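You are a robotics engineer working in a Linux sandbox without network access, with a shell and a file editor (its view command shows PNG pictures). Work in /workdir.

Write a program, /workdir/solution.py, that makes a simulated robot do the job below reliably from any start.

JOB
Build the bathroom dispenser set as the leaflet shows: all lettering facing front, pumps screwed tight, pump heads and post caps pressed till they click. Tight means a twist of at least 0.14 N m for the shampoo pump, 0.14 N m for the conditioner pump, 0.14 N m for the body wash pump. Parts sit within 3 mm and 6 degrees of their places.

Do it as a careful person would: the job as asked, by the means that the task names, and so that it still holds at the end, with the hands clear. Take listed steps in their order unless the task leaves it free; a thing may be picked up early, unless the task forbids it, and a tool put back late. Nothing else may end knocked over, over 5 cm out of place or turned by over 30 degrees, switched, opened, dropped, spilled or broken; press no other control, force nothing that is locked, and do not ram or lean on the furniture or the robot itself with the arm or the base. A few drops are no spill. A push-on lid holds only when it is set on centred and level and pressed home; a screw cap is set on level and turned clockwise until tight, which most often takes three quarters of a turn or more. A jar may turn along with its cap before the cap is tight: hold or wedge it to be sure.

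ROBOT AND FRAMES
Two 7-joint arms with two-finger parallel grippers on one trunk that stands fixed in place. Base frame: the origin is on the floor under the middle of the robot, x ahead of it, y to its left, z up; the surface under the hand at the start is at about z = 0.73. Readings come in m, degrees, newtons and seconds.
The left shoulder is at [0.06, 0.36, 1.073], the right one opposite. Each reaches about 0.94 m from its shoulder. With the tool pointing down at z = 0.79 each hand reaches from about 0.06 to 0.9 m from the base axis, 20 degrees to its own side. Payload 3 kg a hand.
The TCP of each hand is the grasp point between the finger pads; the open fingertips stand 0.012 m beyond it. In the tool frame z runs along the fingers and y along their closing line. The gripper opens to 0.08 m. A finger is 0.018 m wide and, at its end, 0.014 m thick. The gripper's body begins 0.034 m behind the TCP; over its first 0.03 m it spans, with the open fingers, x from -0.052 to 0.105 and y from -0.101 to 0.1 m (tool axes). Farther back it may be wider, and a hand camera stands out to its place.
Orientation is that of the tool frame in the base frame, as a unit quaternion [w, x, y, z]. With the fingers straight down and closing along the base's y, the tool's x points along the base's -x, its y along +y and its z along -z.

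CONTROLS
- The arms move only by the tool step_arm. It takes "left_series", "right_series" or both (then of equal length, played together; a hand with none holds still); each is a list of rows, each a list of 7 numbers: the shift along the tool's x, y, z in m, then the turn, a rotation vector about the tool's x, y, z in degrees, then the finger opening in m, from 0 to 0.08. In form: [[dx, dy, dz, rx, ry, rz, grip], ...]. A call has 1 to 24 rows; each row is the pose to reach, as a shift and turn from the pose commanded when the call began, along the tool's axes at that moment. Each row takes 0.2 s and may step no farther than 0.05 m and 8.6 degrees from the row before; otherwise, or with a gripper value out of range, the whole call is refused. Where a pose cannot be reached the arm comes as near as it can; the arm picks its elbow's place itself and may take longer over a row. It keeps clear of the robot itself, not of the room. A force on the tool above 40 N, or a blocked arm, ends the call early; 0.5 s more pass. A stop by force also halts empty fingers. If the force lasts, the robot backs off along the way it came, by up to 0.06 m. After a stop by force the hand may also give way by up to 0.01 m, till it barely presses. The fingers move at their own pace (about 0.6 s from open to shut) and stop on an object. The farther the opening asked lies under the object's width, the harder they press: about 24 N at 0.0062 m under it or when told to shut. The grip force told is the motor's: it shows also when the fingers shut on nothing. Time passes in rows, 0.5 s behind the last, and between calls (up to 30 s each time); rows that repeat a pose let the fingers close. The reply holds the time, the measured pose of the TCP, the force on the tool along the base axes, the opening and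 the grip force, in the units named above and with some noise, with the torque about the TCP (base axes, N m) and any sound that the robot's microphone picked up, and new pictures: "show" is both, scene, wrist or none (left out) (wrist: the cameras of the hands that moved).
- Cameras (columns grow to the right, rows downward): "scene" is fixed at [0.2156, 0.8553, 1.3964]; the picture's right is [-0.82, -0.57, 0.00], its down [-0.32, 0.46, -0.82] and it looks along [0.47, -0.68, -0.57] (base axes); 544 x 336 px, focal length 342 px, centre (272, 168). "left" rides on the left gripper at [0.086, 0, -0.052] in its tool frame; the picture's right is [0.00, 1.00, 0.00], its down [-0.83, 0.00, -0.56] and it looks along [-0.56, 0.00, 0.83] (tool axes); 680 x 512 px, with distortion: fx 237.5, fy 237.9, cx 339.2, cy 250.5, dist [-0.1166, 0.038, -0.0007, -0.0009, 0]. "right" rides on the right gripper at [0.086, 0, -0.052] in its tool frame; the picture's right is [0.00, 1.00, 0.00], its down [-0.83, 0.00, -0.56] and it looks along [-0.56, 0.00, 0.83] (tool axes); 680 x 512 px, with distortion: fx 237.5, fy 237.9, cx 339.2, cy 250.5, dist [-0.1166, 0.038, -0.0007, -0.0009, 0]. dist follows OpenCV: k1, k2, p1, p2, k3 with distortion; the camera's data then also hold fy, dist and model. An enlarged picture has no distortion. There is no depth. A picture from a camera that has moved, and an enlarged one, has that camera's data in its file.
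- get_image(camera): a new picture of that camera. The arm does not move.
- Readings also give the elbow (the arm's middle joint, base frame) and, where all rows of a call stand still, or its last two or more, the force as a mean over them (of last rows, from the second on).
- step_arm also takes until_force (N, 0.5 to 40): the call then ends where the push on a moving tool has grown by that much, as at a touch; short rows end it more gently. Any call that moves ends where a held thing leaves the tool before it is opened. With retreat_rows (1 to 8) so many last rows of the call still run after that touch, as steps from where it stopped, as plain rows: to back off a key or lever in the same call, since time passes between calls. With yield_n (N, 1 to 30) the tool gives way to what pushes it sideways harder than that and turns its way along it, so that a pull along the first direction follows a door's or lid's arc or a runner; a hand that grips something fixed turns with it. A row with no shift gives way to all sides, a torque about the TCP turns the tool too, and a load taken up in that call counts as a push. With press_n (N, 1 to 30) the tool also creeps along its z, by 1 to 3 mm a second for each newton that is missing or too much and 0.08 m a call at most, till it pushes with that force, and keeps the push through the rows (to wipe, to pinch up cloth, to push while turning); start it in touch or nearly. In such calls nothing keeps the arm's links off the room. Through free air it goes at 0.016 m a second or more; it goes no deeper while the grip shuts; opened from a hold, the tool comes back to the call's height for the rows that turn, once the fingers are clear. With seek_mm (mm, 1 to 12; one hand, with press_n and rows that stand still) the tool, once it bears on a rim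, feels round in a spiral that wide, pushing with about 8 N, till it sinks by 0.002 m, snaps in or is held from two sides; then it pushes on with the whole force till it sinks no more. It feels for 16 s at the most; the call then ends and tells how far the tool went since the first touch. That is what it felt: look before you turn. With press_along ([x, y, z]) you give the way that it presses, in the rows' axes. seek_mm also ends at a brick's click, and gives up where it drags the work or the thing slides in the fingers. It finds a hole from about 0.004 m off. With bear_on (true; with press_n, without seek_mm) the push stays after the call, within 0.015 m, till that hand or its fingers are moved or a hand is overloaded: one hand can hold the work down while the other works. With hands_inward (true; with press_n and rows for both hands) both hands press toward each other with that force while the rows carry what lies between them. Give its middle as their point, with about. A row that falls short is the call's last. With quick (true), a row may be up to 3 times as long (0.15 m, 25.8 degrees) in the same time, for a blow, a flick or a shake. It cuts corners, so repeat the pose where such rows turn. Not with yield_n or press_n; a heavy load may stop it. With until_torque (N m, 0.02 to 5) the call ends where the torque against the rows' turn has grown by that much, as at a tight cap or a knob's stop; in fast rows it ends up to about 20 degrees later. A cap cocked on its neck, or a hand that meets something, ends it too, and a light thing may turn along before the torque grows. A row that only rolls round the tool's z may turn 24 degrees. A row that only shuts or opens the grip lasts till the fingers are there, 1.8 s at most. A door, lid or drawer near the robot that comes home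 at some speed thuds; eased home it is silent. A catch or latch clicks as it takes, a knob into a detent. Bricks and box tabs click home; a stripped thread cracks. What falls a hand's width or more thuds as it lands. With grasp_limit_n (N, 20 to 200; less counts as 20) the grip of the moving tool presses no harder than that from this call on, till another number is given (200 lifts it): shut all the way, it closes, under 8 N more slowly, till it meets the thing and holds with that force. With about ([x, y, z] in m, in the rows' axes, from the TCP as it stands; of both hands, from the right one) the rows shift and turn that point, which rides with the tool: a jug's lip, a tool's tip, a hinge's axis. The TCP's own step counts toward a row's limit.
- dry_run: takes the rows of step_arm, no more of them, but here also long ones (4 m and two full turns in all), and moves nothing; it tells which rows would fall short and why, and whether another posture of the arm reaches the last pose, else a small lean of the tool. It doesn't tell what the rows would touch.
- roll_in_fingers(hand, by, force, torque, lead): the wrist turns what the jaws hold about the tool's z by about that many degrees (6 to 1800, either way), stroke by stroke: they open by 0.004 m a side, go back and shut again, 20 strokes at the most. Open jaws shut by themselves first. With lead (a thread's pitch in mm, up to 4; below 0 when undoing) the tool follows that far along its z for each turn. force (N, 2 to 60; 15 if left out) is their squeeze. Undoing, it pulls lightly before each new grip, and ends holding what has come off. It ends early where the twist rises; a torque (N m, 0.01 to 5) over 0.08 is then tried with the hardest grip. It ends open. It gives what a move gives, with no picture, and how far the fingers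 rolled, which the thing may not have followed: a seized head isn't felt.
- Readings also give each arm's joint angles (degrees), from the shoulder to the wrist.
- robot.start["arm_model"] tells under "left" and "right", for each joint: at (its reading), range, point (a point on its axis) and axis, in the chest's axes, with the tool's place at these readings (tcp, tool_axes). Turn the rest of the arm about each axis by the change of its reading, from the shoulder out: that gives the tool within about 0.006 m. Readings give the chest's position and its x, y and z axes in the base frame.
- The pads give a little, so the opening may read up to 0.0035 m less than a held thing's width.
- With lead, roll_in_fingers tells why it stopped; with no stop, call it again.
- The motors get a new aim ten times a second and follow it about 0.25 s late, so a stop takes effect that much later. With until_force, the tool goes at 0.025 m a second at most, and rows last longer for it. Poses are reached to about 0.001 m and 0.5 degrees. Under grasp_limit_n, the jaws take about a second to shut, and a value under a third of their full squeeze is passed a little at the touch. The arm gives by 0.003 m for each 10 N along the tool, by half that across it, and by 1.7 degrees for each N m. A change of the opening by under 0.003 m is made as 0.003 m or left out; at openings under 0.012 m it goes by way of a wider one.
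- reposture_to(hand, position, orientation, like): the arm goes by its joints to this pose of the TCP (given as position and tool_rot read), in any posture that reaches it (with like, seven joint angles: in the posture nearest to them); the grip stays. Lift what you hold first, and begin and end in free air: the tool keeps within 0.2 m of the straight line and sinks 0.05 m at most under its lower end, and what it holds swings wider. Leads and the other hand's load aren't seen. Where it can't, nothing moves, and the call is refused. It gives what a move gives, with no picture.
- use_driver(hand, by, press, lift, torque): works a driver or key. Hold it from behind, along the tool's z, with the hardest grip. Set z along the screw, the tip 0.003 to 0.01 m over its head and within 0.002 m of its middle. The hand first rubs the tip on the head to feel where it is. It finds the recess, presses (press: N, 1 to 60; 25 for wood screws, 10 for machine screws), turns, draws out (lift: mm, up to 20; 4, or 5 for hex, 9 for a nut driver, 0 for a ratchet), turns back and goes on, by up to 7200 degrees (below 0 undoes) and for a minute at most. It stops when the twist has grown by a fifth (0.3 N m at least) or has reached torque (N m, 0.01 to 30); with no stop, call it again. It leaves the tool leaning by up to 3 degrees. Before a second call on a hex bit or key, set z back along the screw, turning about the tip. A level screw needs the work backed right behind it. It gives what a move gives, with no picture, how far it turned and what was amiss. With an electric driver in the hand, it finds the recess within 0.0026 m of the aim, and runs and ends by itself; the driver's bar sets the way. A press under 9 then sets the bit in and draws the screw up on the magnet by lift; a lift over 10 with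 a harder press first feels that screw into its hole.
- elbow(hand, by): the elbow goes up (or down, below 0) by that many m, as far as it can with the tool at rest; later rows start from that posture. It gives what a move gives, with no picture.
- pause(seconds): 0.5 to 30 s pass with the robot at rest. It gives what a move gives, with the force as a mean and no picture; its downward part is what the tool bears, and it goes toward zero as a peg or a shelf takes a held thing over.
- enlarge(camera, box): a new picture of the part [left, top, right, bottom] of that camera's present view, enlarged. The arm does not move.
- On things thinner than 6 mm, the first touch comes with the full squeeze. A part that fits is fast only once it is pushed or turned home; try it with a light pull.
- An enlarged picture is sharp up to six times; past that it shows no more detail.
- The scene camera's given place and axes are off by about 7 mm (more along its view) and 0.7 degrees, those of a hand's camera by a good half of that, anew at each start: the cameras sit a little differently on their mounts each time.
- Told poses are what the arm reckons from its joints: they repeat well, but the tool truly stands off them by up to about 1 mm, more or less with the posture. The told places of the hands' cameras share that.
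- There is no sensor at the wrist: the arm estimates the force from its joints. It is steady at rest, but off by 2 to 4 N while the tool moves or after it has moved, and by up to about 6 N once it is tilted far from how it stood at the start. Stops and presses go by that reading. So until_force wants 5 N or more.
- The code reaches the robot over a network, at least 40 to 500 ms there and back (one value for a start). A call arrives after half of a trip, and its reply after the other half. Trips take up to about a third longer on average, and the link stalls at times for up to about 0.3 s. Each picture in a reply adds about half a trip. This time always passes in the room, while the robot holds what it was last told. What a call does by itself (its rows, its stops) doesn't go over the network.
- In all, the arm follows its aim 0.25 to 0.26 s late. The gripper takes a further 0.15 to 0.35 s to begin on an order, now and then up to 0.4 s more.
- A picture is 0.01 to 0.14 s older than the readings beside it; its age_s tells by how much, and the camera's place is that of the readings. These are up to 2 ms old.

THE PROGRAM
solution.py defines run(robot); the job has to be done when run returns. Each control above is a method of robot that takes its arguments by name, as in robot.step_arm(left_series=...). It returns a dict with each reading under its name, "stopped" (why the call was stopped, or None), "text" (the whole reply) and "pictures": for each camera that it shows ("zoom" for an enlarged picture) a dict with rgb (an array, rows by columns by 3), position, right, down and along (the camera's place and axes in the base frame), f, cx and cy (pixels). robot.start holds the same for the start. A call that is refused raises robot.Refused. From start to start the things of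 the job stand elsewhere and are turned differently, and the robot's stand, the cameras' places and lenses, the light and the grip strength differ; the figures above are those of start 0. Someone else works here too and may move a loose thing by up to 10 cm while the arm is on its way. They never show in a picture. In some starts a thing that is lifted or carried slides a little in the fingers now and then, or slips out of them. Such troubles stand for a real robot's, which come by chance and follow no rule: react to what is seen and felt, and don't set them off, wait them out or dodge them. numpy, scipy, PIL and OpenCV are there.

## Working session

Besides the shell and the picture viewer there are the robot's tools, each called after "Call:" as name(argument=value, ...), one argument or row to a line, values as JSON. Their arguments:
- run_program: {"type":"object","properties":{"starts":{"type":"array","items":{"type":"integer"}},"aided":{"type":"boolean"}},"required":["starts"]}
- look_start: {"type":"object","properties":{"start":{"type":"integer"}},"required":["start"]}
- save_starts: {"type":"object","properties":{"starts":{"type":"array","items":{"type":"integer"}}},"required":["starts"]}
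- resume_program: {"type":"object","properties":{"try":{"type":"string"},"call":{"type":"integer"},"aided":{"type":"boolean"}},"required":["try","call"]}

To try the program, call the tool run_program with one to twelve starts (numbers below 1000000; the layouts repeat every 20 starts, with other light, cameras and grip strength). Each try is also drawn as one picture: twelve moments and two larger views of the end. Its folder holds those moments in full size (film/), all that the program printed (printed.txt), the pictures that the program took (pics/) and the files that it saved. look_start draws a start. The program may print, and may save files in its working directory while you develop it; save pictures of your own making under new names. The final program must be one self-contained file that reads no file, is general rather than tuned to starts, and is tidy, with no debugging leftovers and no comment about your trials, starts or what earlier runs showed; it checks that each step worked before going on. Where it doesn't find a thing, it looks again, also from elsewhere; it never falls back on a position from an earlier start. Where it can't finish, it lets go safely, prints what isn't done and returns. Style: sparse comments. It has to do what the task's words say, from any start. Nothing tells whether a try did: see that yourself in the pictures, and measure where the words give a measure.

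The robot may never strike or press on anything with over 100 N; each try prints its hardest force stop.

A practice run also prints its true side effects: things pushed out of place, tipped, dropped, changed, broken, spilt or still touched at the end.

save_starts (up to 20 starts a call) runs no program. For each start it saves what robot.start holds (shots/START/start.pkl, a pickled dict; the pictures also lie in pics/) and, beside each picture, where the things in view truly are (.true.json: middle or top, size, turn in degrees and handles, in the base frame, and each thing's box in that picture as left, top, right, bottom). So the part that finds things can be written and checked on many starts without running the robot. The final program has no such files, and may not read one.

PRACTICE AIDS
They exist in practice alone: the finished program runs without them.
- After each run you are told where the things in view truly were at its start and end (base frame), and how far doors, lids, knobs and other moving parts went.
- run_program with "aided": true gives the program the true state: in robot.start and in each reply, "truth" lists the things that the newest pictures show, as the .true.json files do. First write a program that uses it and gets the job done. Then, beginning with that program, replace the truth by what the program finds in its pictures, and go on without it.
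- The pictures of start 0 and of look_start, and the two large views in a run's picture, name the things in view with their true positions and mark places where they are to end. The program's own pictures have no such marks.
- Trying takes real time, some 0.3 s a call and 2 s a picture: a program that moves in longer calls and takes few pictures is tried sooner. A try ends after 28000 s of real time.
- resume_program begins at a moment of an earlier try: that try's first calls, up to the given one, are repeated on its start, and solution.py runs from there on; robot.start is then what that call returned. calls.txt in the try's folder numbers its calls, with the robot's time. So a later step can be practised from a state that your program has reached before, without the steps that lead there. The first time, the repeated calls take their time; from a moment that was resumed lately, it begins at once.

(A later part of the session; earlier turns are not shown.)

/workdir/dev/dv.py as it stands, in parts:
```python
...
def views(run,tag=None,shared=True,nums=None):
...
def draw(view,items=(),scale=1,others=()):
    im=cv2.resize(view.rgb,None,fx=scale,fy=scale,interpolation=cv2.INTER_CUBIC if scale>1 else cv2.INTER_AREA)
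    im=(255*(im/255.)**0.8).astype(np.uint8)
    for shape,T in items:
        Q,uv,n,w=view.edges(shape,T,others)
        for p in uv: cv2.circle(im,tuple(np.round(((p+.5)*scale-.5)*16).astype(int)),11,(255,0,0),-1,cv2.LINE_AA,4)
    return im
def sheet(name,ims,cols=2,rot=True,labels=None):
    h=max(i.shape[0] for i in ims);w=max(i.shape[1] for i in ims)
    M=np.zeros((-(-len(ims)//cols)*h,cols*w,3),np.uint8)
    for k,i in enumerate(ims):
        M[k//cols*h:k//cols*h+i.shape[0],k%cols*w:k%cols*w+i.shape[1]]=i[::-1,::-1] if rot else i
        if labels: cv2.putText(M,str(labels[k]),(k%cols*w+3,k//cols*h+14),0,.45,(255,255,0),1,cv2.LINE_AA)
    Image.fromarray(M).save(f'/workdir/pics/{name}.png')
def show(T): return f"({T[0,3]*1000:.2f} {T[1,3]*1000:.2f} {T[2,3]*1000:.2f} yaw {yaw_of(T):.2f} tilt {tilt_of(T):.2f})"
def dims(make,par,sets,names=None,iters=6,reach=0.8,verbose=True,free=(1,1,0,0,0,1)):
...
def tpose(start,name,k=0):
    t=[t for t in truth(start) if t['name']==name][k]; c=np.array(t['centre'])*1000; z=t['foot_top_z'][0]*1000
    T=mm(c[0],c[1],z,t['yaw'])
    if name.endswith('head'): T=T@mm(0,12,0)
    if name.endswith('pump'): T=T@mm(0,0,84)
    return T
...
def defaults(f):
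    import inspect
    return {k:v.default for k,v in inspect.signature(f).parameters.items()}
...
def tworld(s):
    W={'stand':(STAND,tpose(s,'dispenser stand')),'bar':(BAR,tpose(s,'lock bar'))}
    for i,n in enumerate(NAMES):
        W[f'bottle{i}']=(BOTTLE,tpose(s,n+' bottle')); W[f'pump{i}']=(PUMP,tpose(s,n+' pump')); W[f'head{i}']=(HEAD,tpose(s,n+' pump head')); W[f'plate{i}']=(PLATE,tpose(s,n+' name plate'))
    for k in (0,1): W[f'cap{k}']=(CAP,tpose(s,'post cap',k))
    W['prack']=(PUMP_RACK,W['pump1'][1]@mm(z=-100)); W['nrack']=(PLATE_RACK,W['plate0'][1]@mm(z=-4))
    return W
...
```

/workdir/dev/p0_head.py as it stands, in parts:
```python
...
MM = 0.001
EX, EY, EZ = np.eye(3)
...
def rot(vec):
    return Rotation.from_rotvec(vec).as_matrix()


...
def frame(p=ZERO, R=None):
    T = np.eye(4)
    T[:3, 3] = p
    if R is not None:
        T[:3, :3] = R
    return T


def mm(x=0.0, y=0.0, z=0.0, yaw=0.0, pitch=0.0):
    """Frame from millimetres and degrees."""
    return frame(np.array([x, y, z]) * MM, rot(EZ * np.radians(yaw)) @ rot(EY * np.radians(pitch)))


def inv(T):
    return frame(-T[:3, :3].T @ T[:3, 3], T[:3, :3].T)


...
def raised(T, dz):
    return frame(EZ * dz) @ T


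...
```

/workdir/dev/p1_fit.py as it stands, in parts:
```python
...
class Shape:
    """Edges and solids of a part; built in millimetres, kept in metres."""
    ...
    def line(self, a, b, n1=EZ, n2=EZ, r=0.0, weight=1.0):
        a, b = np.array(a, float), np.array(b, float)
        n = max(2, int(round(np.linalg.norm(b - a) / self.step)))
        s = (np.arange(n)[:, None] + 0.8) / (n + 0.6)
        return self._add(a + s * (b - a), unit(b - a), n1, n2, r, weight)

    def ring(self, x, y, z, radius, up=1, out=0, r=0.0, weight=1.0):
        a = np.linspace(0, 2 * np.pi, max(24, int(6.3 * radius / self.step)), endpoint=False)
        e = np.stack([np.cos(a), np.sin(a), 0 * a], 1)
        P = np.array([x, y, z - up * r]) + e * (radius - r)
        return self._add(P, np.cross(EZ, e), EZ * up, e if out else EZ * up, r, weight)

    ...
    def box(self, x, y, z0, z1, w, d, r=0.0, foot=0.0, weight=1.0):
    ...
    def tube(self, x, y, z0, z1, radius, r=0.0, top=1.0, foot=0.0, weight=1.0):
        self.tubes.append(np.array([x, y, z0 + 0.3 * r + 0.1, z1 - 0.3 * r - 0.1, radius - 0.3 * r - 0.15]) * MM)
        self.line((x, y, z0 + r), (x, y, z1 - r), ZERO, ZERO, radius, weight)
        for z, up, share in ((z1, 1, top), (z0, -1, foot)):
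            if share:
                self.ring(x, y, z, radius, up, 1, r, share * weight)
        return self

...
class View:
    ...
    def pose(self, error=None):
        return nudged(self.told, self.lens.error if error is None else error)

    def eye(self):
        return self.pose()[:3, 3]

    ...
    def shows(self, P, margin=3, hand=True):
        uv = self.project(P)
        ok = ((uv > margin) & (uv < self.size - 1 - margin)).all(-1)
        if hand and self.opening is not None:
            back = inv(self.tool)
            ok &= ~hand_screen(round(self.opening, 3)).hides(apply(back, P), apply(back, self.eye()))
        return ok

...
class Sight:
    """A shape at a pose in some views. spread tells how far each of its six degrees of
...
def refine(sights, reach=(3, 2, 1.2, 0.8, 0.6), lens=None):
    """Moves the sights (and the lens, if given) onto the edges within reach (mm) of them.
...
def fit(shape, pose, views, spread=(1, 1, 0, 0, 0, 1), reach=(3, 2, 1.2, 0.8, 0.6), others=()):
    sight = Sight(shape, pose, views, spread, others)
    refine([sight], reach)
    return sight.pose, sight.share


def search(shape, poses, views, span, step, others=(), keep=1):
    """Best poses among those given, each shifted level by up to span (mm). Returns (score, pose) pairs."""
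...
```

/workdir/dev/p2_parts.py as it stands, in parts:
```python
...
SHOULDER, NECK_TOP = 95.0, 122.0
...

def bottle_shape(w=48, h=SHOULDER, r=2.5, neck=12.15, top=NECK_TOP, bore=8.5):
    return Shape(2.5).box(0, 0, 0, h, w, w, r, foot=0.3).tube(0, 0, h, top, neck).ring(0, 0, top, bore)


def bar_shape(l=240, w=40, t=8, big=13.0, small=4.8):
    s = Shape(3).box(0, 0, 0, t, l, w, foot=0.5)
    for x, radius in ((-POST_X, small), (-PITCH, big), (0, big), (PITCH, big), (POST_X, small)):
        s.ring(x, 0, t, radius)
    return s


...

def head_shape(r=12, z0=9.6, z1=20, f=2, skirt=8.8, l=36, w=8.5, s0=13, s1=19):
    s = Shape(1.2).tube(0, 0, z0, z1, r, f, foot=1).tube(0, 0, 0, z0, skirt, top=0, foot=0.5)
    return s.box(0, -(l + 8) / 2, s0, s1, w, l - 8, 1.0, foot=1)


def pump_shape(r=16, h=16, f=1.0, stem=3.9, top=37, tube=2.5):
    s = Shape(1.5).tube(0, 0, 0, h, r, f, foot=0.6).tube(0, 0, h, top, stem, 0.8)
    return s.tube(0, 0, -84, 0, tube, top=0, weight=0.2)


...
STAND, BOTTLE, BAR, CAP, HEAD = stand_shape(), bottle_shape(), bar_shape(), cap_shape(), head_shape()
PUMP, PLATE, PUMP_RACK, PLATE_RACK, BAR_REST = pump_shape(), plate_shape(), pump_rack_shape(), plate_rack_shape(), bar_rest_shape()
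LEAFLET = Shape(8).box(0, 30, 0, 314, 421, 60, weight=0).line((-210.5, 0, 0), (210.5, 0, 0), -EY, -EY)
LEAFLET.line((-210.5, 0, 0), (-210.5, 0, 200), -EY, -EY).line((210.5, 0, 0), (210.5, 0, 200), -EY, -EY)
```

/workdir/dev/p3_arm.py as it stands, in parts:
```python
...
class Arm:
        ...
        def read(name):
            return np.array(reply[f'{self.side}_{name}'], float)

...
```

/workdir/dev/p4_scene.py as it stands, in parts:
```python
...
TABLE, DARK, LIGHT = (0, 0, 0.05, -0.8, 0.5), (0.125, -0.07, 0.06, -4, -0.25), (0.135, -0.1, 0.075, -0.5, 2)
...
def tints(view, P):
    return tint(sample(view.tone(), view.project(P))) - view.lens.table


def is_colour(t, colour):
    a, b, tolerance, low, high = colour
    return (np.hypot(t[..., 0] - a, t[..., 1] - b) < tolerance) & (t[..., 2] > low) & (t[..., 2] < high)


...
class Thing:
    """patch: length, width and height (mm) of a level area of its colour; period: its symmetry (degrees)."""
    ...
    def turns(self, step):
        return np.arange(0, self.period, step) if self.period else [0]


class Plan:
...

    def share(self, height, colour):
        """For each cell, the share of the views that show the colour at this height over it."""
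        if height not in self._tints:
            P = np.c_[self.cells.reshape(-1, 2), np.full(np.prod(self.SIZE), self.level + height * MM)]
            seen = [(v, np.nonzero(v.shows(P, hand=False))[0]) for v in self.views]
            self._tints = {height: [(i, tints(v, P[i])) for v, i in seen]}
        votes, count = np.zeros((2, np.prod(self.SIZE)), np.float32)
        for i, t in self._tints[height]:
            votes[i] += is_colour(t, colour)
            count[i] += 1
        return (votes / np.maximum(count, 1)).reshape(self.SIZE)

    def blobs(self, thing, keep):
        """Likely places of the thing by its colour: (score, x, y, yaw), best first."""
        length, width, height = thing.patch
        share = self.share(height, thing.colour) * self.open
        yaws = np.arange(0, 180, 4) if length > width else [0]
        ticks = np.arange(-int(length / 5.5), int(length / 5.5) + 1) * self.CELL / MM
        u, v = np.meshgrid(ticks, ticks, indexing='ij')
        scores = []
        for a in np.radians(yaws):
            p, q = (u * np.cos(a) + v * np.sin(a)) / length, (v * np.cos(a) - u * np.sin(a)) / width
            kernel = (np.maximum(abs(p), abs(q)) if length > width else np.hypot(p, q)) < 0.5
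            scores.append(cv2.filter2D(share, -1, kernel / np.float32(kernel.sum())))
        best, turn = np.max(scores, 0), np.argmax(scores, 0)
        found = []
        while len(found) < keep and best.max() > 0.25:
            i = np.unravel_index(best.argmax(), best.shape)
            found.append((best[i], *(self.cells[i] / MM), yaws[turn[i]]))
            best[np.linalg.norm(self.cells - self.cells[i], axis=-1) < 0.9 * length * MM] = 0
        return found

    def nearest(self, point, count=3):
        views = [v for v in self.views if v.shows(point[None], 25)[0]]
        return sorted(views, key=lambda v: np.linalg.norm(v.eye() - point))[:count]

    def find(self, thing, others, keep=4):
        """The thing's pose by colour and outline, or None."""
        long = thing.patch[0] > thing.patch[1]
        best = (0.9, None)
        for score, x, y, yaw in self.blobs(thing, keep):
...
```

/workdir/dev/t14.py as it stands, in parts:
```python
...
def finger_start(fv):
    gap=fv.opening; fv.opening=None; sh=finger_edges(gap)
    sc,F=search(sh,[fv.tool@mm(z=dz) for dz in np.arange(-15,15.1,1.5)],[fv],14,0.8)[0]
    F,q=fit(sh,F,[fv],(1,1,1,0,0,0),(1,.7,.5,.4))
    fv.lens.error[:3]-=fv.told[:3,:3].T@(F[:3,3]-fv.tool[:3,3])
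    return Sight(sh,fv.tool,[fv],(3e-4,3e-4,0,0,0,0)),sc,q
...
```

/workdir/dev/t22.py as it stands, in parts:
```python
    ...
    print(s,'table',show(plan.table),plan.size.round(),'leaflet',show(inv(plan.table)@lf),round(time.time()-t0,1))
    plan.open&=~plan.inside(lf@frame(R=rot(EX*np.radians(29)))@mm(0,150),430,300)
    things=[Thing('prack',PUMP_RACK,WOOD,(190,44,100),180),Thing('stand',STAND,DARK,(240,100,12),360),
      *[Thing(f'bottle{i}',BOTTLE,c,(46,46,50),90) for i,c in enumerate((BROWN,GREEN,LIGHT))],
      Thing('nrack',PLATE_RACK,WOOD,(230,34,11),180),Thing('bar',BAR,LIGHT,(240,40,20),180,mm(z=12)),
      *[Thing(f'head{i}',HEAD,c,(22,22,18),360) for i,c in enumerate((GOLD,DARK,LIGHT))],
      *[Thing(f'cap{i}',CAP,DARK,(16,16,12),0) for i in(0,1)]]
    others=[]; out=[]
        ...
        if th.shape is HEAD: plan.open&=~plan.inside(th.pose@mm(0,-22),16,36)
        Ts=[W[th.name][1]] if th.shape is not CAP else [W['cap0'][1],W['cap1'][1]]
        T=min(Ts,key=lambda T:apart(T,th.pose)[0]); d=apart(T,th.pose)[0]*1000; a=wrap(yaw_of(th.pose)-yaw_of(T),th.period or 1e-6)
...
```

View /workdir/pics/a.png

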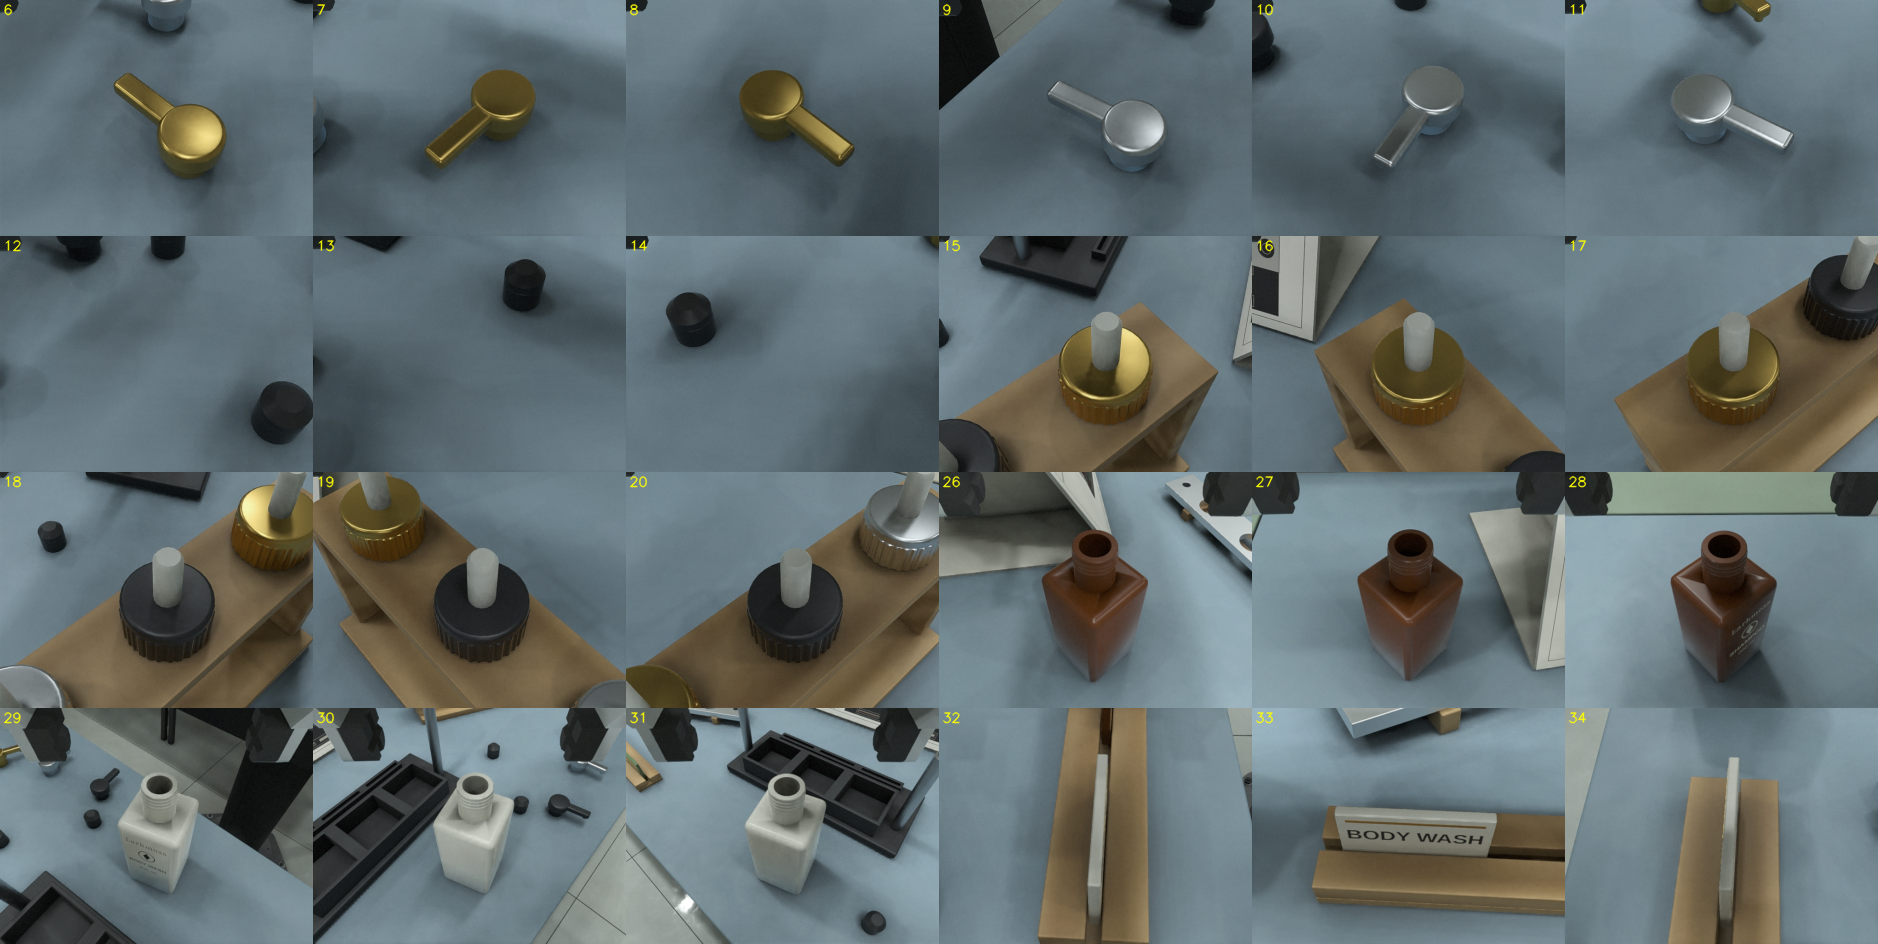

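```bash
cd /workdir/dev; cat > t24.py <<'EOF'
from dv import *
from t14f import finger_start
V=views(12); s=15
Z={}
for side in ('left','right'):
    vs=[v for v in V if v.side==side]; lens=vs[0].lens
    F,sc,q=finger_start([v for v in vs if v.tag=='fingers'][0])
    st=Sight(STAND,tpose(s,'dispenser stand'),[v for v in vs if v.tag=='stand'],(1,1,.003,0,0,1))
    refine([F,st],(4,4,3,3,2,2,1.5,1,.7,.5),lens); Z[side]=st.pose[2,3]-.7302; print(show(st.pose))
W=tworld(s)
def vs(t): return [v for v in V if v.tag==t]
def at(n,side): return raised(W[n][1],Z[side]+.0002)
ims=[]
def go(make,sets,names=None,free=(1,1,0,0,0,1),reach=(2,1,.6),show_=1,**init):
    par={**defaults(make),**init}
    for S in sets: S[0]=fit(make(**par),S[0],S[1],free)[0]
    for r in reach: par=dims(make,par,sets,names,reach=r,iters=4,free=free,verbose=r==reach[-1])
    print([ (show(S[0]),round(fit(make(**par),S[0],S[1],free,(.6,))[1],2)) for S in sets])
    for S in sets: ims.extend(draw(v,[(make(**par),S[0])],.9) for v in S[1][:show_])
    return par
go(bottle_shape,[[at('bottle0','left'),vs('shampoo bottle')],[at('bottle2','left'),vs('body wash bottle')]])
go(head_shape,[[at('head0','right'),vs('shampoo pump head')],[at('head2','right'),vs('body wash pump head')]])
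go(pump_shape,[[at('pump0','right'),vs('shampoo pump')],[at('pump1','right'),vs('conditioner pump')]],['r','h','f','stem','top'],(1,1,0,0,0,0),f=1.5)
go(cap_shape,[[at('cap0','right'),vs('post cap')]],None,(1,1,0,0,0,0),show_=2)
go(plate_shape,[[at('plate2','left'),vs('body wash name plate')[::-1][1:]+vs('body wash name plate')[2:]]],None,(1,1,0,.05,0,1))
sheet('a',ims,3)
EOF
sed -n '1,8p' t14.py > t14f.py; python3 t24.py
```

```text
(602.22 74.66 730.69 yaw 96.94 tilt 0.00)
(602.12 75.67 730.08 yaw 97.06 tilt 0.00)
{'w': 48.66, 'h': 96.47, 'r': 6.78, 'neck': 11.7, 'top': 121.76, 'bore': 8.34} rms 0.302
[('(742.58 468.38 730.69 yaw 40.20 tilt 0.00)', np.float64(0.8)), ('(484.52 28.24 730.69 yaw 107.83 tilt 0.00)', np.float64(0.82))]
{'r': 12.01, 'z0': 8.46, 'z1': 20.67, 'f': 3.31, 'skirt': 8.82, 'l': 35.78, 'w': 8.09, 's0': 12.8, 's1': 18.02} rms 0.458
[('(517.81 -247.95 730.08 yaw -108.70 tilt 0.00)', np.float64(0.89)), ('(477.90 -180.18 730.08 yaw -86.65 tilt 0.00)', np.float64(0.7))]
{'r': 15.54, 'h': 14.68, 'f': -1.08, 'stem': 4.55, 'top': 35.71, 'tube': 2.5} rms 0.342
[('(730.74 -150.92 830.08 yaw -114.00 tilt 0.00)', np.float64(0.72)), ('(706.87 -203.98 830.08 yaw -114.00 tilt 0.00)', np.float64(0.72))]
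{'r': 8.95, 'h': 14.85, 'top': 18.94, 'r2': 4.99} rms 0.336
[('(582.89 -122.98 730.08 yaw -167.00 tilt 0.00)', np.float64(0.86))]
{'l': 49.75, 't': 3.56, 'h': 27.49} rms 0.585
[('(458.69 438.33 734.69 yaw -91.59 tilt 0.19)', np.float64(0.85))]
```

View /workdir/pics/a.png

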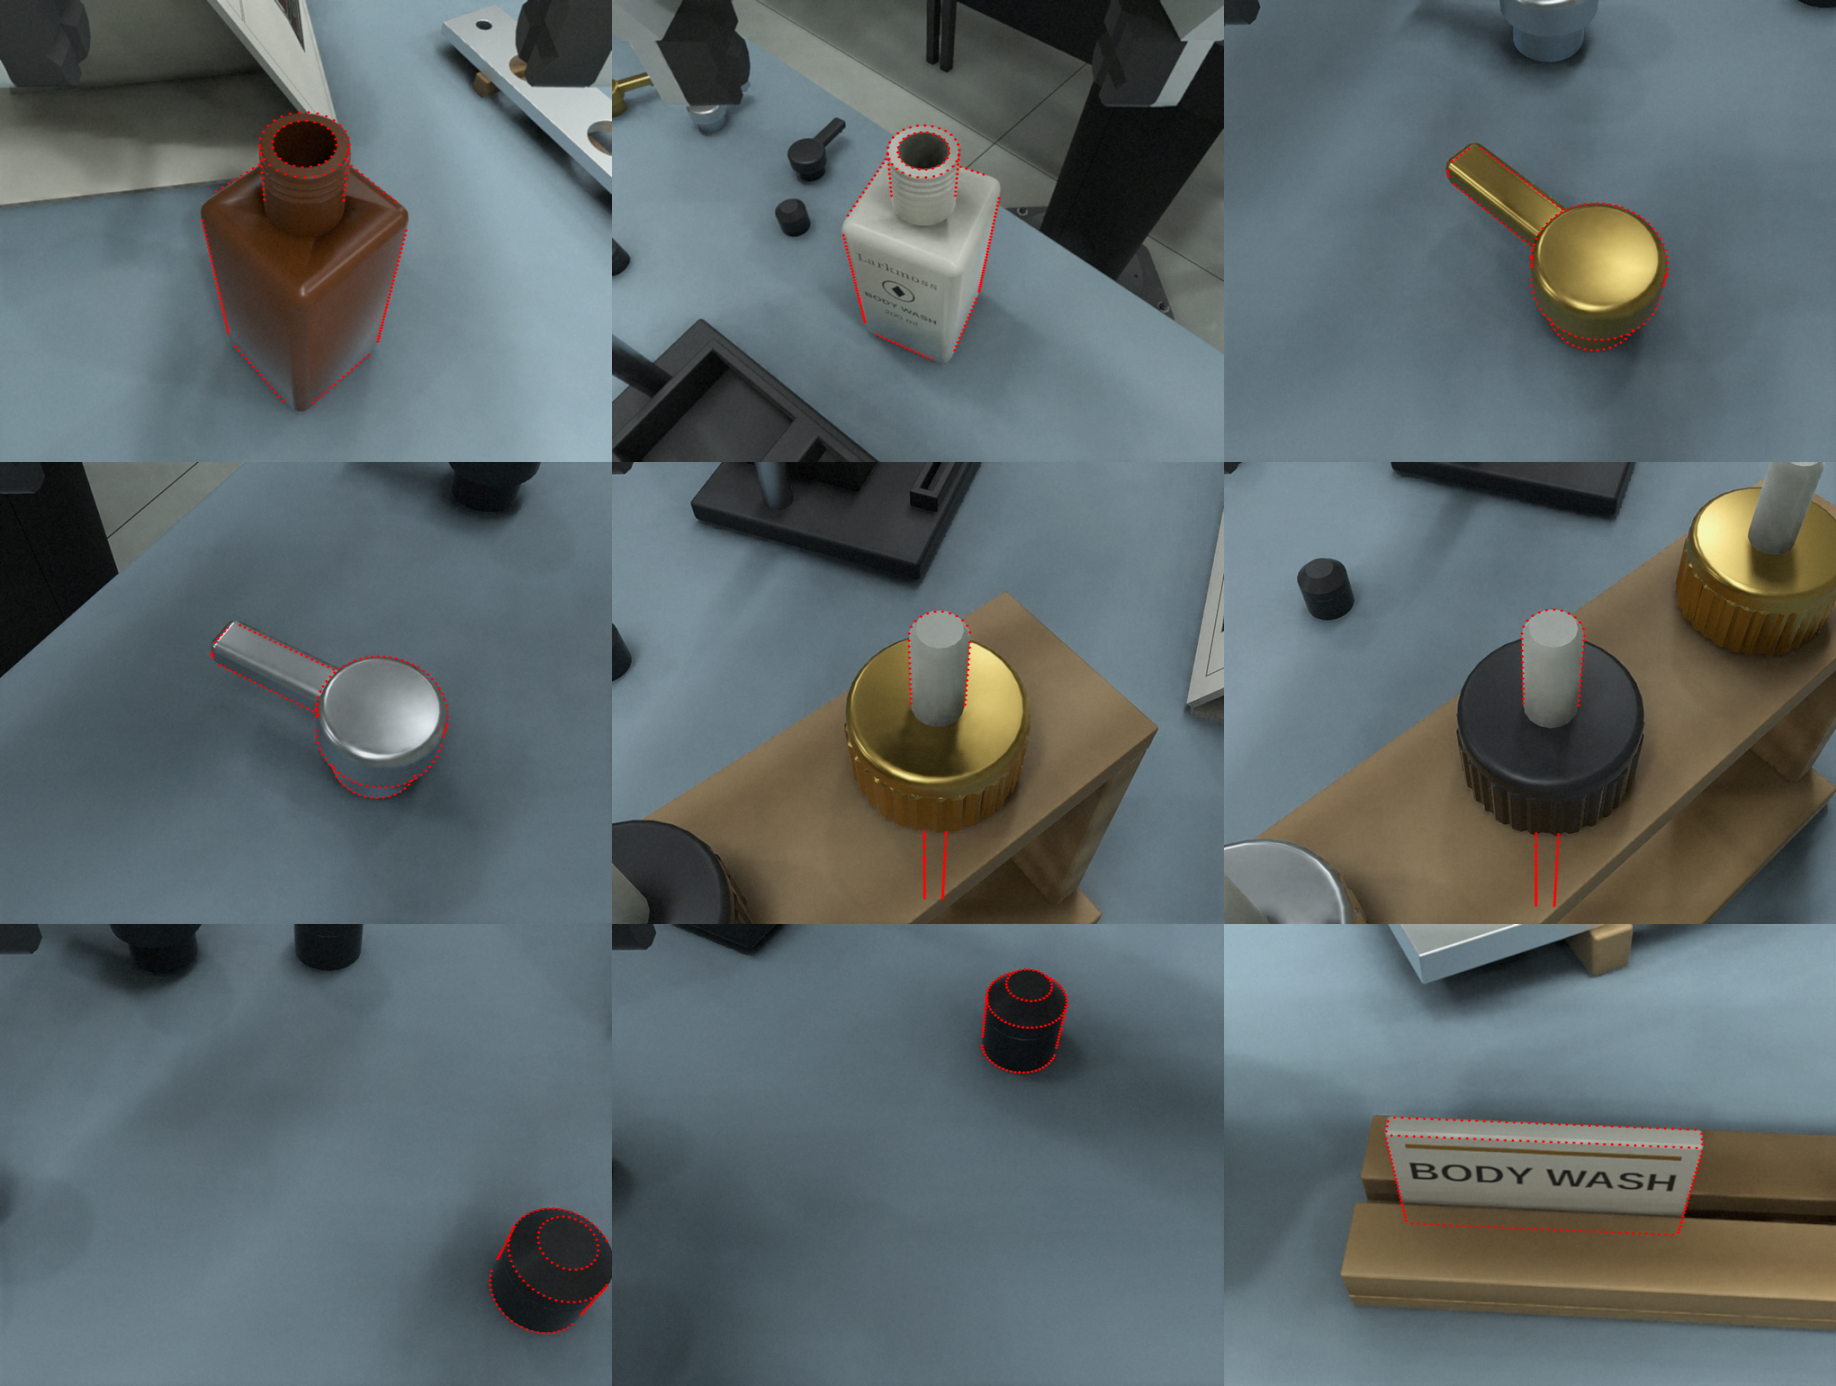

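```bash
cd /workdir/dev; python3 - <<'EOF'
s=open('p2_parts.py').read()
a=s.index("def bottle_shape"); b=s.index("def bar_shape")
s=s[:a]+'''def bottle_shape(w=48, h=SHOULDER, rv=4.5, rt=3.5, rb=2.5, neck=11.8, top=NECK_TOP, bore=8.4):
    s = Shape(2.5).box(0, 0, 0, h, w - 1, w - 1, 4, weight=0).tube(0, 0, h + 4, top, neck).ring(0, 0, top, bore)
    for out, along in ((EX, EY), (EY, -EX), (-EX, -EY), (-EY, EX)):
        corner = (out + along) * (w / 2 - rv)
        s.line(corner + 5 * EZ, corner + (h - 6) * EZ, out, along, rv)
        for z, up, r, weight in ((h - rt, EZ, rt, 1.5), (rb, -EZ, rb, 0.6)):
            middle = out * (w / 2 - r) + z * EZ
            s.line(middle - 19 * along, middle + 19 * along, out, up, r, weight)
    return s


'''+s[b:]
s=s.replace("def pump_shape(r=16, h=16, f=1.0, stem=3.9, top=37, tube=2.5):\n    s = Shape(1.5).tube(0, 0, 0, h, r, f, foot=0.6).tube(0, 0, h, top, stem, 0.8)",
 "def pump_shape(r=15.5, h=15, r0=15.8, stem=4.5, top=37, r1=3.5, c=1.5, tube=2.7):\n    s = Shape(1.5).tube(0, 0, 0, h, r, 0.6).ring(0, 0, 0, r0, -1, 1, weight=0.6)\n    s.tube(0, 0, h, top - c, stem, top=0).ring(0, 0, top, r1)")
s=s.replace("r=12, z0=9.6, z1=20, f=2, skirt=8.8, l=36, w=8.5, s0=13, s1=19","r=12, z0=8.8, z1=20.4, f=2.8, skirt=8.8, l=35.8, w=8.1, s0=12.8, s1=18.1")
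open('p2_parts.py','w').write(s)
s=open('t24.py').read()
s=s[:s.index("go(bottle_shape")]+'''
go(bottle_shape,[[at('bottle0','left'),vs('shampoo bottle')],[at('bottle2','left'),vs('body wash bottle')]],['h','rv','rt','rb','neck','top','bore'],show_=3)
go(pump_shape,[[at('pump0','right'),vs('shampoo pump')],[at('pump1','right'),vs('conditioner pump')]],['r','h','r0','stem','top','r1'],(1,1,0,0,0,0))
for n,t in (('bottle0','shampoo bottle'),('bottle2','body wash bottle')):
    for v in vs(t):
        print([ (show(inv(at(n,'left'))@T),round(q,2)) for T,q in [fit(BOTTLE,at(n,'left')@mm(1,-1,0,a),[v]) for a in(-4,4)]])
sheet('a',[i[60:420,120:500] for i in ims],4)
'''
open('t24.py','w').write(s)
EOF
python3 t24.py
```

```text
(602.22 74.66 730.69 yaw 96.94 tilt 0.00)
(602.12 75.67 730.08 yaw 97.06 tilt 0.00)
{'w': 48.0, 'h': 96.28, 'rv': 5.52, 'rt': 5.76, 'rb': 5.75, 'neck': 11.54, 'top': 121.83, 'bore': 8.33} rms 0.294
[('(742.60 468.43 730.69 yaw 40.26 tilt 0.00)', np.float64(0.79)), ('(484.50 28.23 730.69 yaw 107.26 tilt 0.00)', np.float64(0.79))]
{'r': 15.53, 'h': 15.99, 'r0': 15.86, 'stem': 4.55, 'top': 36.68, 'r1': 3.52, 'c': 1.5, 'tube': 2.7} rms 0.488
[('(730.74 -150.91 830.08 yaw -114.00 tilt 0.00)', np.float64(0.73)), ('(706.87 -203.98 830.08 yaw -114.00 tilt 0.00)', np.float64(0.8))]
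[('(0.19 -0.44 0.00 yaw -3.47 tilt 0.00)', np.float64(0.63)), ('(0.36 -0.41 0.00 yaw 2.65 tilt 0.00)', np.float64(0.64))]
[('(-0.06 -0.99 0.00 yaw -2.91 tilt 0.00)', np.float64(0.65)), ('(-0.08 -1.02 0.00 yaw -2.38 tilt 0.00)', np.float64(0.65))]
[('(-0.14 -0.95 0.00 yaw 1.20 tilt 0.00)', np.float64(0.64)), ('(-0.14 -0.96 0.00 yaw 1.22 tilt 0.00)', np.float64(0.63))]
[('(-0.31 0.52 0.00 yaw 0.61 tilt 0.00)', np.float64(0.77)), ('(-0.31 0.52 0.00 yaw 0.61 tilt 0.00)', np.float64(0.77))]
[('(-0.62 0.95 0.00 yaw 0.18 tilt 0.00)', np.float64(0.79)), ('(-0.62 0.97 0.00 yaw 0.28 tilt 0.00)', np.float64(0.79))]
[('(-0.73 0.57 0.00 yaw 0.28 tilt 0.00)', np.float64(0.78)), ('(-0.73 0.57 0.00 yaw 0.28 tilt 0.00)', np.float64(0.78))]
```

View /workdir/pics/a.png

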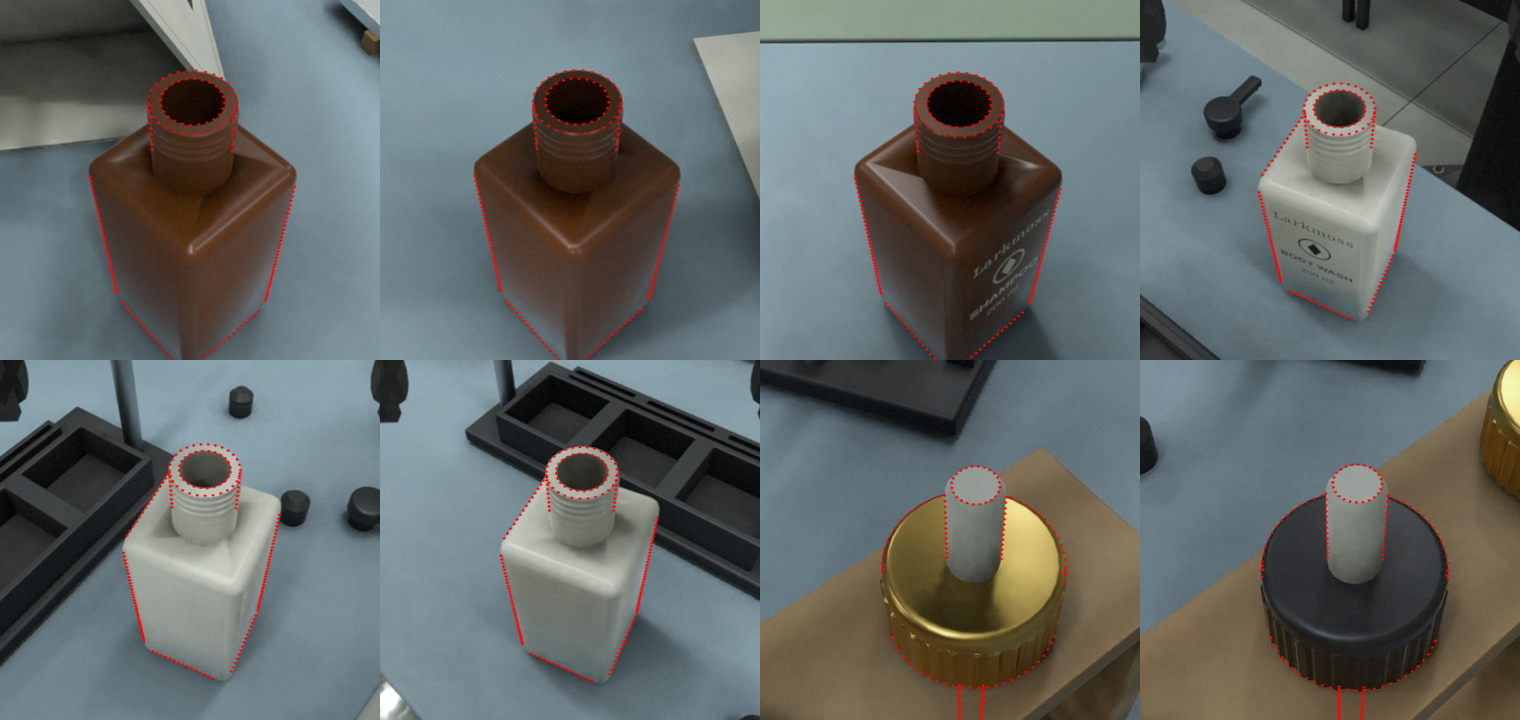

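```bash
cd /workdir/dev; sed -i 's/def bottle_shape(w=48, h=SHOULDER, rv=4.5, rt=3.5, rb=2.5, neck=11.8, top=NECK_TOP, bore=8.4)/def bottle_shape(w=48, h=96.0, rv=5.5, rt=5.5, rb=5.5, neck=11.55, top=121.9, bore=8.35)/; s/box(0, 0, 0, h, w - 1, w - 1, 4, weight=0)/box(0, 0, 0, h - 0.5, w - 1, w - 1, 6, weight=0)/; s/def pump_shape(r=15.5, h=15, r0=15.8, stem=4.5, top=37, r1=3.5/def pump_shape(r=15.53, h=16, r0=15.86, stem=4.55, top=36.8, r1=3.5/' p2_parts.py; python3 t24.py
```

```text
(602.22 74.66 730.69 yaw 96.94 tilt 0.00)
(602.12 75.67 730.08 yaw 97.06 tilt 0.00)
{'w': 48.0, 'h': 97.41, 'rv': 5.51, 'rt': 7.22, 'rb': 5.8, 'neck': 11.56, 'top': 121.82, 'bore': 8.32} rms 0.303
[('(742.62 468.38 730.69 yaw 40.72 tilt 0.00)', np.float64(0.78)), ('(484.51 28.23 730.69 yaw 107.27 tilt 0.00)', np.float64(0.81))]
{'r': 15.53, 'h': 16.0, 'r0': 15.95, 'stem': 4.55, 'top': 36.68, 'r1': 3.52, 'c': 1.5, 'tube': 2.7} rms 0.469
[('(730.74 -150.91 830.08 yaw -114.00 tilt 0.00)', np.float64(0.73)), ('(706.88 -203.97 830.08 yaw -114.00 tilt 0.00)', np.float64(0.79))]
[('(0.04 -0.57 0.00 yaw -0.04 tilt 0.00)', np.float64(0.77)), ('(0.04 -0.57 0.00 yaw -0.03 tilt 0.00)', np.float64(0.77))]
[('(-0.01 -1.06 0.00 yaw -0.16 tilt 0.00)', np.float64(0.8)), ('(-0.01 -1.06 0.00 yaw -0.16 tilt 0.00)', np.float64(0.8))]
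[('(0.25 -0.90 0.00 yaw -0.11 tilt 0.00)', np.float64(0.87)), ('(0.25 -0.90 0.00 yaw -0.11 tilt 0.00)', np.float64(0.87))]
[('(-0.48 0.63 0.00 yaw -0.23 tilt 0.00)', np.float64(0.77)), ('(-0.48 0.63 0.00 yaw -0.23 tilt 0.00)', np.float64(0.78))]
[('(-0.54 0.80 0.00 yaw -0.73 tilt 0.00)', np.float64(0.81)), ('(-0.54 0.80 0.00 yaw -0.73 tilt 0.00)', np.float64(0.81))]
[('(-0.63 0.57 0.00 yaw -0.53 tilt 0.00)', np.float64(0.8)), ('(-0.63 0.57 0.00 yaw -0.52 tilt 0.00)', np.float64(0.8))]
```

View /workdir/pics/a.png

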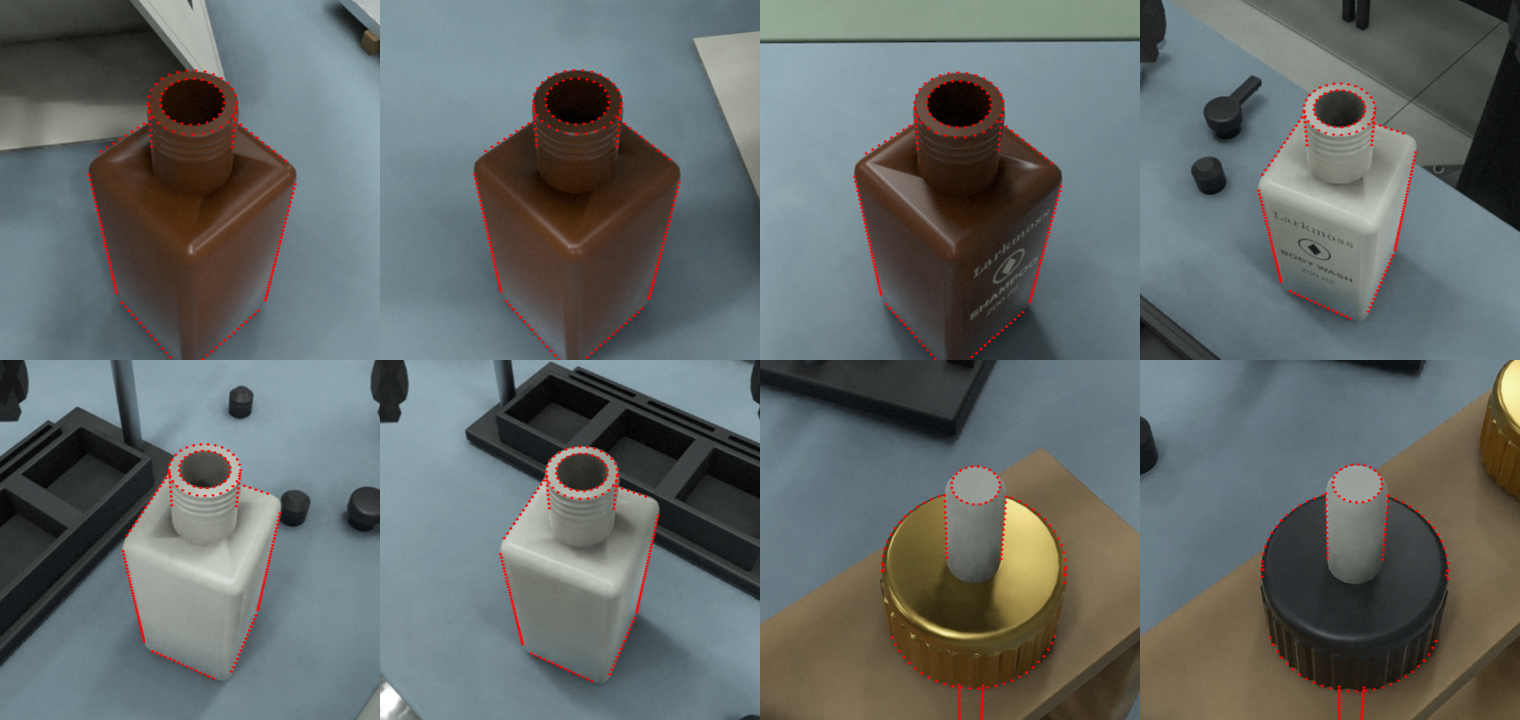

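```bash
cd /workdir/dev; python3 - <<'EOF'
s=open('p4_scene.py').read()
a=s.index("    def share(self, height"); 
s=s[:a]+'''    def share(self, height, colour):
        """For each cell, the share of the views that show the colour at this height over it."""
        if height not in self._tints:
            P = np.c_[self.cells.reshape(-1, 2), np.full(np.prod(self.SIZE), self.level + height * MM)]
            seen = [(v, np.nonzero(v.shows(P, hand=False))[0]) for v in self.views]
            self._tints[height] = [(i, tints(v, P[i])) for v, i in seen]
        votes, count = np.zeros((2, np.prod(self.SIZE)), np.float32)
        for i, t in self._tints[height]:
            votes[i] += is_colour(t, colour)
            count[i] += 1
        return (votes / np.maximum(count, 1)).reshape(self.SIZE)

    def peaks(self, image, template, radius, yaws, keep):
        """Where template(x, y) fits the image best: (score, x, y, yaw)."""
        ticks = np.arange(-int(radius * MM / self.CELL), int(radius * MM / self.CELL) + 1) * self.CELL / MM
        u, v = np.meshgrid(ticks, ticks, indexing='ij')
        scores = []
        for a in np.radians(yaws):
            kernel = np.float32(template(u * np.cos(a) + v * np.sin(a), v * np.cos(a) - u * np.sin(a)))
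            scores.append(cv2.filter2D(np.float32(image), -1, kernel / kernel[kernel > 0].sum()))
        best, turn = np.max(scores, 0), np.argmax(scores, 0)
        found = []
        while len(found) < keep and best.max() > 0.25:
            i = np.unravel_index(best.argmax(), best.shape)
            found.append((best[i], *(self.cells[i] / MM), yaws[turn[i]]))
            best[np.linalg.norm(self.cells - self.cells[i], axis=-1) < 1.5 * radius * MM] = 0
        return found

    def nearest(self, point, count=3):
        views = [v for v in self.views if v.shows(point[None], 25)[0]]
        return sorted(views, key=lambda v: np.linalg.norm(v.eye() - point))[:count]

    def find(self, thing, others):
        """The thing's pose by its colour and outline, or None."""
        length, width, *heights = thing.patch
        image = self.open * np.prod([(1 - self.share(h, TABLE)) ** 2 for h in heights], 0)
        if thing.colour:
            image *= self.share(heights[0], thing.colour)
        long = length > width

        def template(x, y):
            return (np.maximum(abs(x / length), abs(y / width)) if long else np.hypot(x, y) / length) < 0.5

        best = (1.1, None)
        for score, x, y, yaw in self.peaks(image, template, 0.6 * length, np.arange(0, 180 if long else 1, 4), 7):
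            yaws = [yaw + a + d for a in thing.turns(180) for d in range(-6, 7, 2)] if long else thing.turns(9)
            poses = [mm(x, y, self.level / MM, a) @ thing.rest for a in yaws]
            views = self.nearest(poses[0][:3, 3])
            if views and score + 0.9 > best[0]:
                T = search(thing.shape, poses, views, 6 + length / 16, 2, others)[0][1]
                T, share = fit(thing.shape, T, views, reach=(3, 2, 1.5), others=others)
                best = max(best, (score + share, T), key=lambda pair: pair[0])
        thing.score = best[0]
        return best[1]

    def find_leaflet(self):
        """The foot of the leaflet, by the piece of the table that it covers, or None."""
        def template(x, y):
            inner, outer = (abs(x) < 210) & (y > 0) & (y < 130), (abs(x) < 235) & (y > -25) & (y < 130)
            return inner - 1.5 * (outer & ~inner)

        for score, x, y, yaw in self.peaks(~self.bare & self.open, template, 270, np.arange(-110, -69), 1):
            if score > 0.6:
                return mm(x, y, self.level / MM, yaw)
        return None
'''
open('p4_scene.py','w').write(s)
s=open('p2_parts.py').read()
s=s[:s.index("LEAFLET = ")]+"LEAFLET, LEAFLET_LEAN = Shape(100).box(0, 30, 0, 314, 421, 60), frame(R=rot(-EX * np.radians(29)))\n"
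open('p2_parts.py','w').write(s)
s=open('t22.py').read()
s=s.replace("lf@frame(R=rot(EX*np.radians(29)))@mm(0,150),430,300","lf@mm(0,150),432,308").replace("(190,44,100)","(190,44,5,96)").replace("(46,46,50)","(46,46,70,17)").replace("(240,100,12)","(240,100,5)").replace("(230,34,11)","(230,34,5)").replace("(240,40,20)","(240,40,17)")
s=s.replace("Thing(f'head{i}',HEAD,c,(22,22,18),360)","Thing(f'head{i}',HEAD,None,(22,22,17),360)").replace("(16,16,12)","(16,16,5)")
s=s.replace("Ts=[W[th.name][1]] if th.shape is not CAP else [W['cap0'][1],W['cap1'][1]]","Ts=[W[k][1] for k in W if k==th.name or k[:3]==th.name[:3] in('cap','hea')]")
open('t22.py','w').write(s)
EOF
python3 t22.py
```

```text
10 table (746.50 -45.00 730.20 yaw 0.00 tilt 0.00) [ 597. 1068.] leaflet (106.50 -21.00 0.00 yaw -91.00 tilt 0.00) 1.6
    pck 1.76, snd 1.61, be0 1.69, be1 1.74, be2 1.71, nck 1.64, bar 1.71, hd0 1.83, hd1 1.76, hd2 1.62 BAD 712.5 41.5, cp0 1.47, cp1 1.43 16.2
16 table (599.50 -94.50 730.20 yaw 0.00 tilt 0.00) [ 597. 1065.] leaflet (82.50 16.50 0.00 yaw -94.00 tilt 0.00) 0.9
    pck 1.64, snd 1.62, be0 1.50, be1 1.64, be2 1.49, nck 1.49, bar 1.57, hd0 1.87, hd1 1.51 BAD 1.6 2.6, hd2 1.46 BAD 2.7 0.2, cp0 1.60, cp1 1.51 17.7
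0 table (794.50 103.50 730.20 yaw 0.00 tilt 0.00) [ 603. 1065.] leaflet (91.50 55.50 0.00 yaw -88.00 tilt 0.00) 1.2
    pck 1.69, snd 1.68, be0 1.65, be1 1.79, be2 1.77, nck 1.64, bar 1.63, hd0 1.88 BAD 721.1 91.6, hd1 1.86, hd2 1.70 BAD 740.4 -125.1, cp0 1.41, cp1 1.35 18.4
1 table (647.50 -43.50 730.20 yaw 0.00 tilt 0.00) [ 597. 1065.] leaflet (82.50 -67.50 0.00 yaw -86.00 tilt 0.00) 0.8
    pck 1.64, snd 1.72, be0 1.50, be1 1.72, be2 1.85, nck 1.64, bar 1.70, hd0 1.87 BAD 0.6 -2.1, hd1 1.78 BAD 0.9 2.6, hd2 1.46 BAD 1.6 -6.0, cp0 1.56, cp1 1.47 15.1
14 table (794.50 55.50 730.20 yaw 0.00 tilt 0.00) [ 603. 1065.] leaflet (67.50 31.50 0.00 yaw -91.00 tilt 0.00) 1.2
    pck 1.72, snd 1.45, be0 1.59 BAD 0.4 3.7, be1 1.58, be2 1.83, nck 1.56, bar 1.70, hd0 1.93 BAD 635.4 65.4, hd1 1.83, hd2 1.80 BAD 680.0 91.3, cp0 1.44, cp1 1.43 18.3
15 table (698.50 105.00 730.20 yaw 0.00 tilt 0.00) [ 597. 1062.] leaflet (49.50 57.00 0.00 yaw -82.00 tilt 0.00) 1.1
    pck 1.71, snd 1.66, be0 1.68, be1 1.67, be2 1.78, nck 1.65, bar 1.76, hd0 1.96 BAD 666.9 2.4, hd1 1.83, hd2 1.54, cp0 1.46, cp1 1.44 19.6
18 table (698.50 55.50 730.20 yaw 0.00 tilt 0.00) [ 597. 1065.] leaflet (67.50 -22.50 0.00 yaw -89.00 tilt 0.00) 1.1
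    pck 1.71, snd 1.72, be0 1.65, be1 1.68, be2 1.71, nck 1.63, bar 1.49, hd0 1.98 BAD 710.2 26.6, hd1 1.81, hd2 1.65 BAD 2.1 1.9, cp0 1.54, cp1 1.52 16.4
3 table (748.00 -94.50 730.20 yaw 0.00 tilt 0.00) [ 600. 1065.] leaflet (99.00 -1.50 0.00 yaw -92.00 tilt 0.00) 1.0
    pck 1.66, snd 1.67, be0 1.59, be1 1.69, be2 1.81, nck 1.69, bar 1.74, hd0 1.86, hd1 1.59, hd2 1.58, cp0 1.54, cp1 1.22 23.0
6 table (697.00 55.50 730.20 yaw 0.00 tilt 0.00) [ 594. 1065.] leaflet (93.00 13.50 0.00 yaw -91.00 tilt 0.00) 0.8
    pck 1.63, snd 1.62, be0 1.66, be1 1.66, be2 1.78, nck 1.61, bar 1.72, hd0 1.87, hd1 1.62 BAD 697.2 147.5, hd2 1.53 BAD 1.8 4.1, cp0 1.62, cp1 1.57 16.6
8 table (746.50 -43.50 730.20 yaw 0.00 tilt 0.00) [ 597. 1065.] leaflet (106.50 7.50 0.00 yaw -91.00 tilt 0.00) 1.1
    pck 1.72, snd 1.74, be0 1.60, be1 1.76, be2 1.85, nck 1.65, bar 1.63, hd0 1.87, hd1 1.64 BAD 0.4 2.9, hd2 1.55, cp0 1.54, cp1 1.47 23.0
9 table (647.50 55.50 730.20 yaw 0.00 tilt 0.00) [ 597. 1065.] leaflet (49.50 -67.50 0.00 yaw -105.00 tilt 0.00) 1.1
    pck 1.66, snd 1.81, be0 1.58, be1 1.66, be2 1.83, nck 1.68, bar 1.55, hd0 1.84, hd1 1.76 BAD 668.9 50.9, hd2 1.60, cp0 1.73, cp1 1.59 15.9
```

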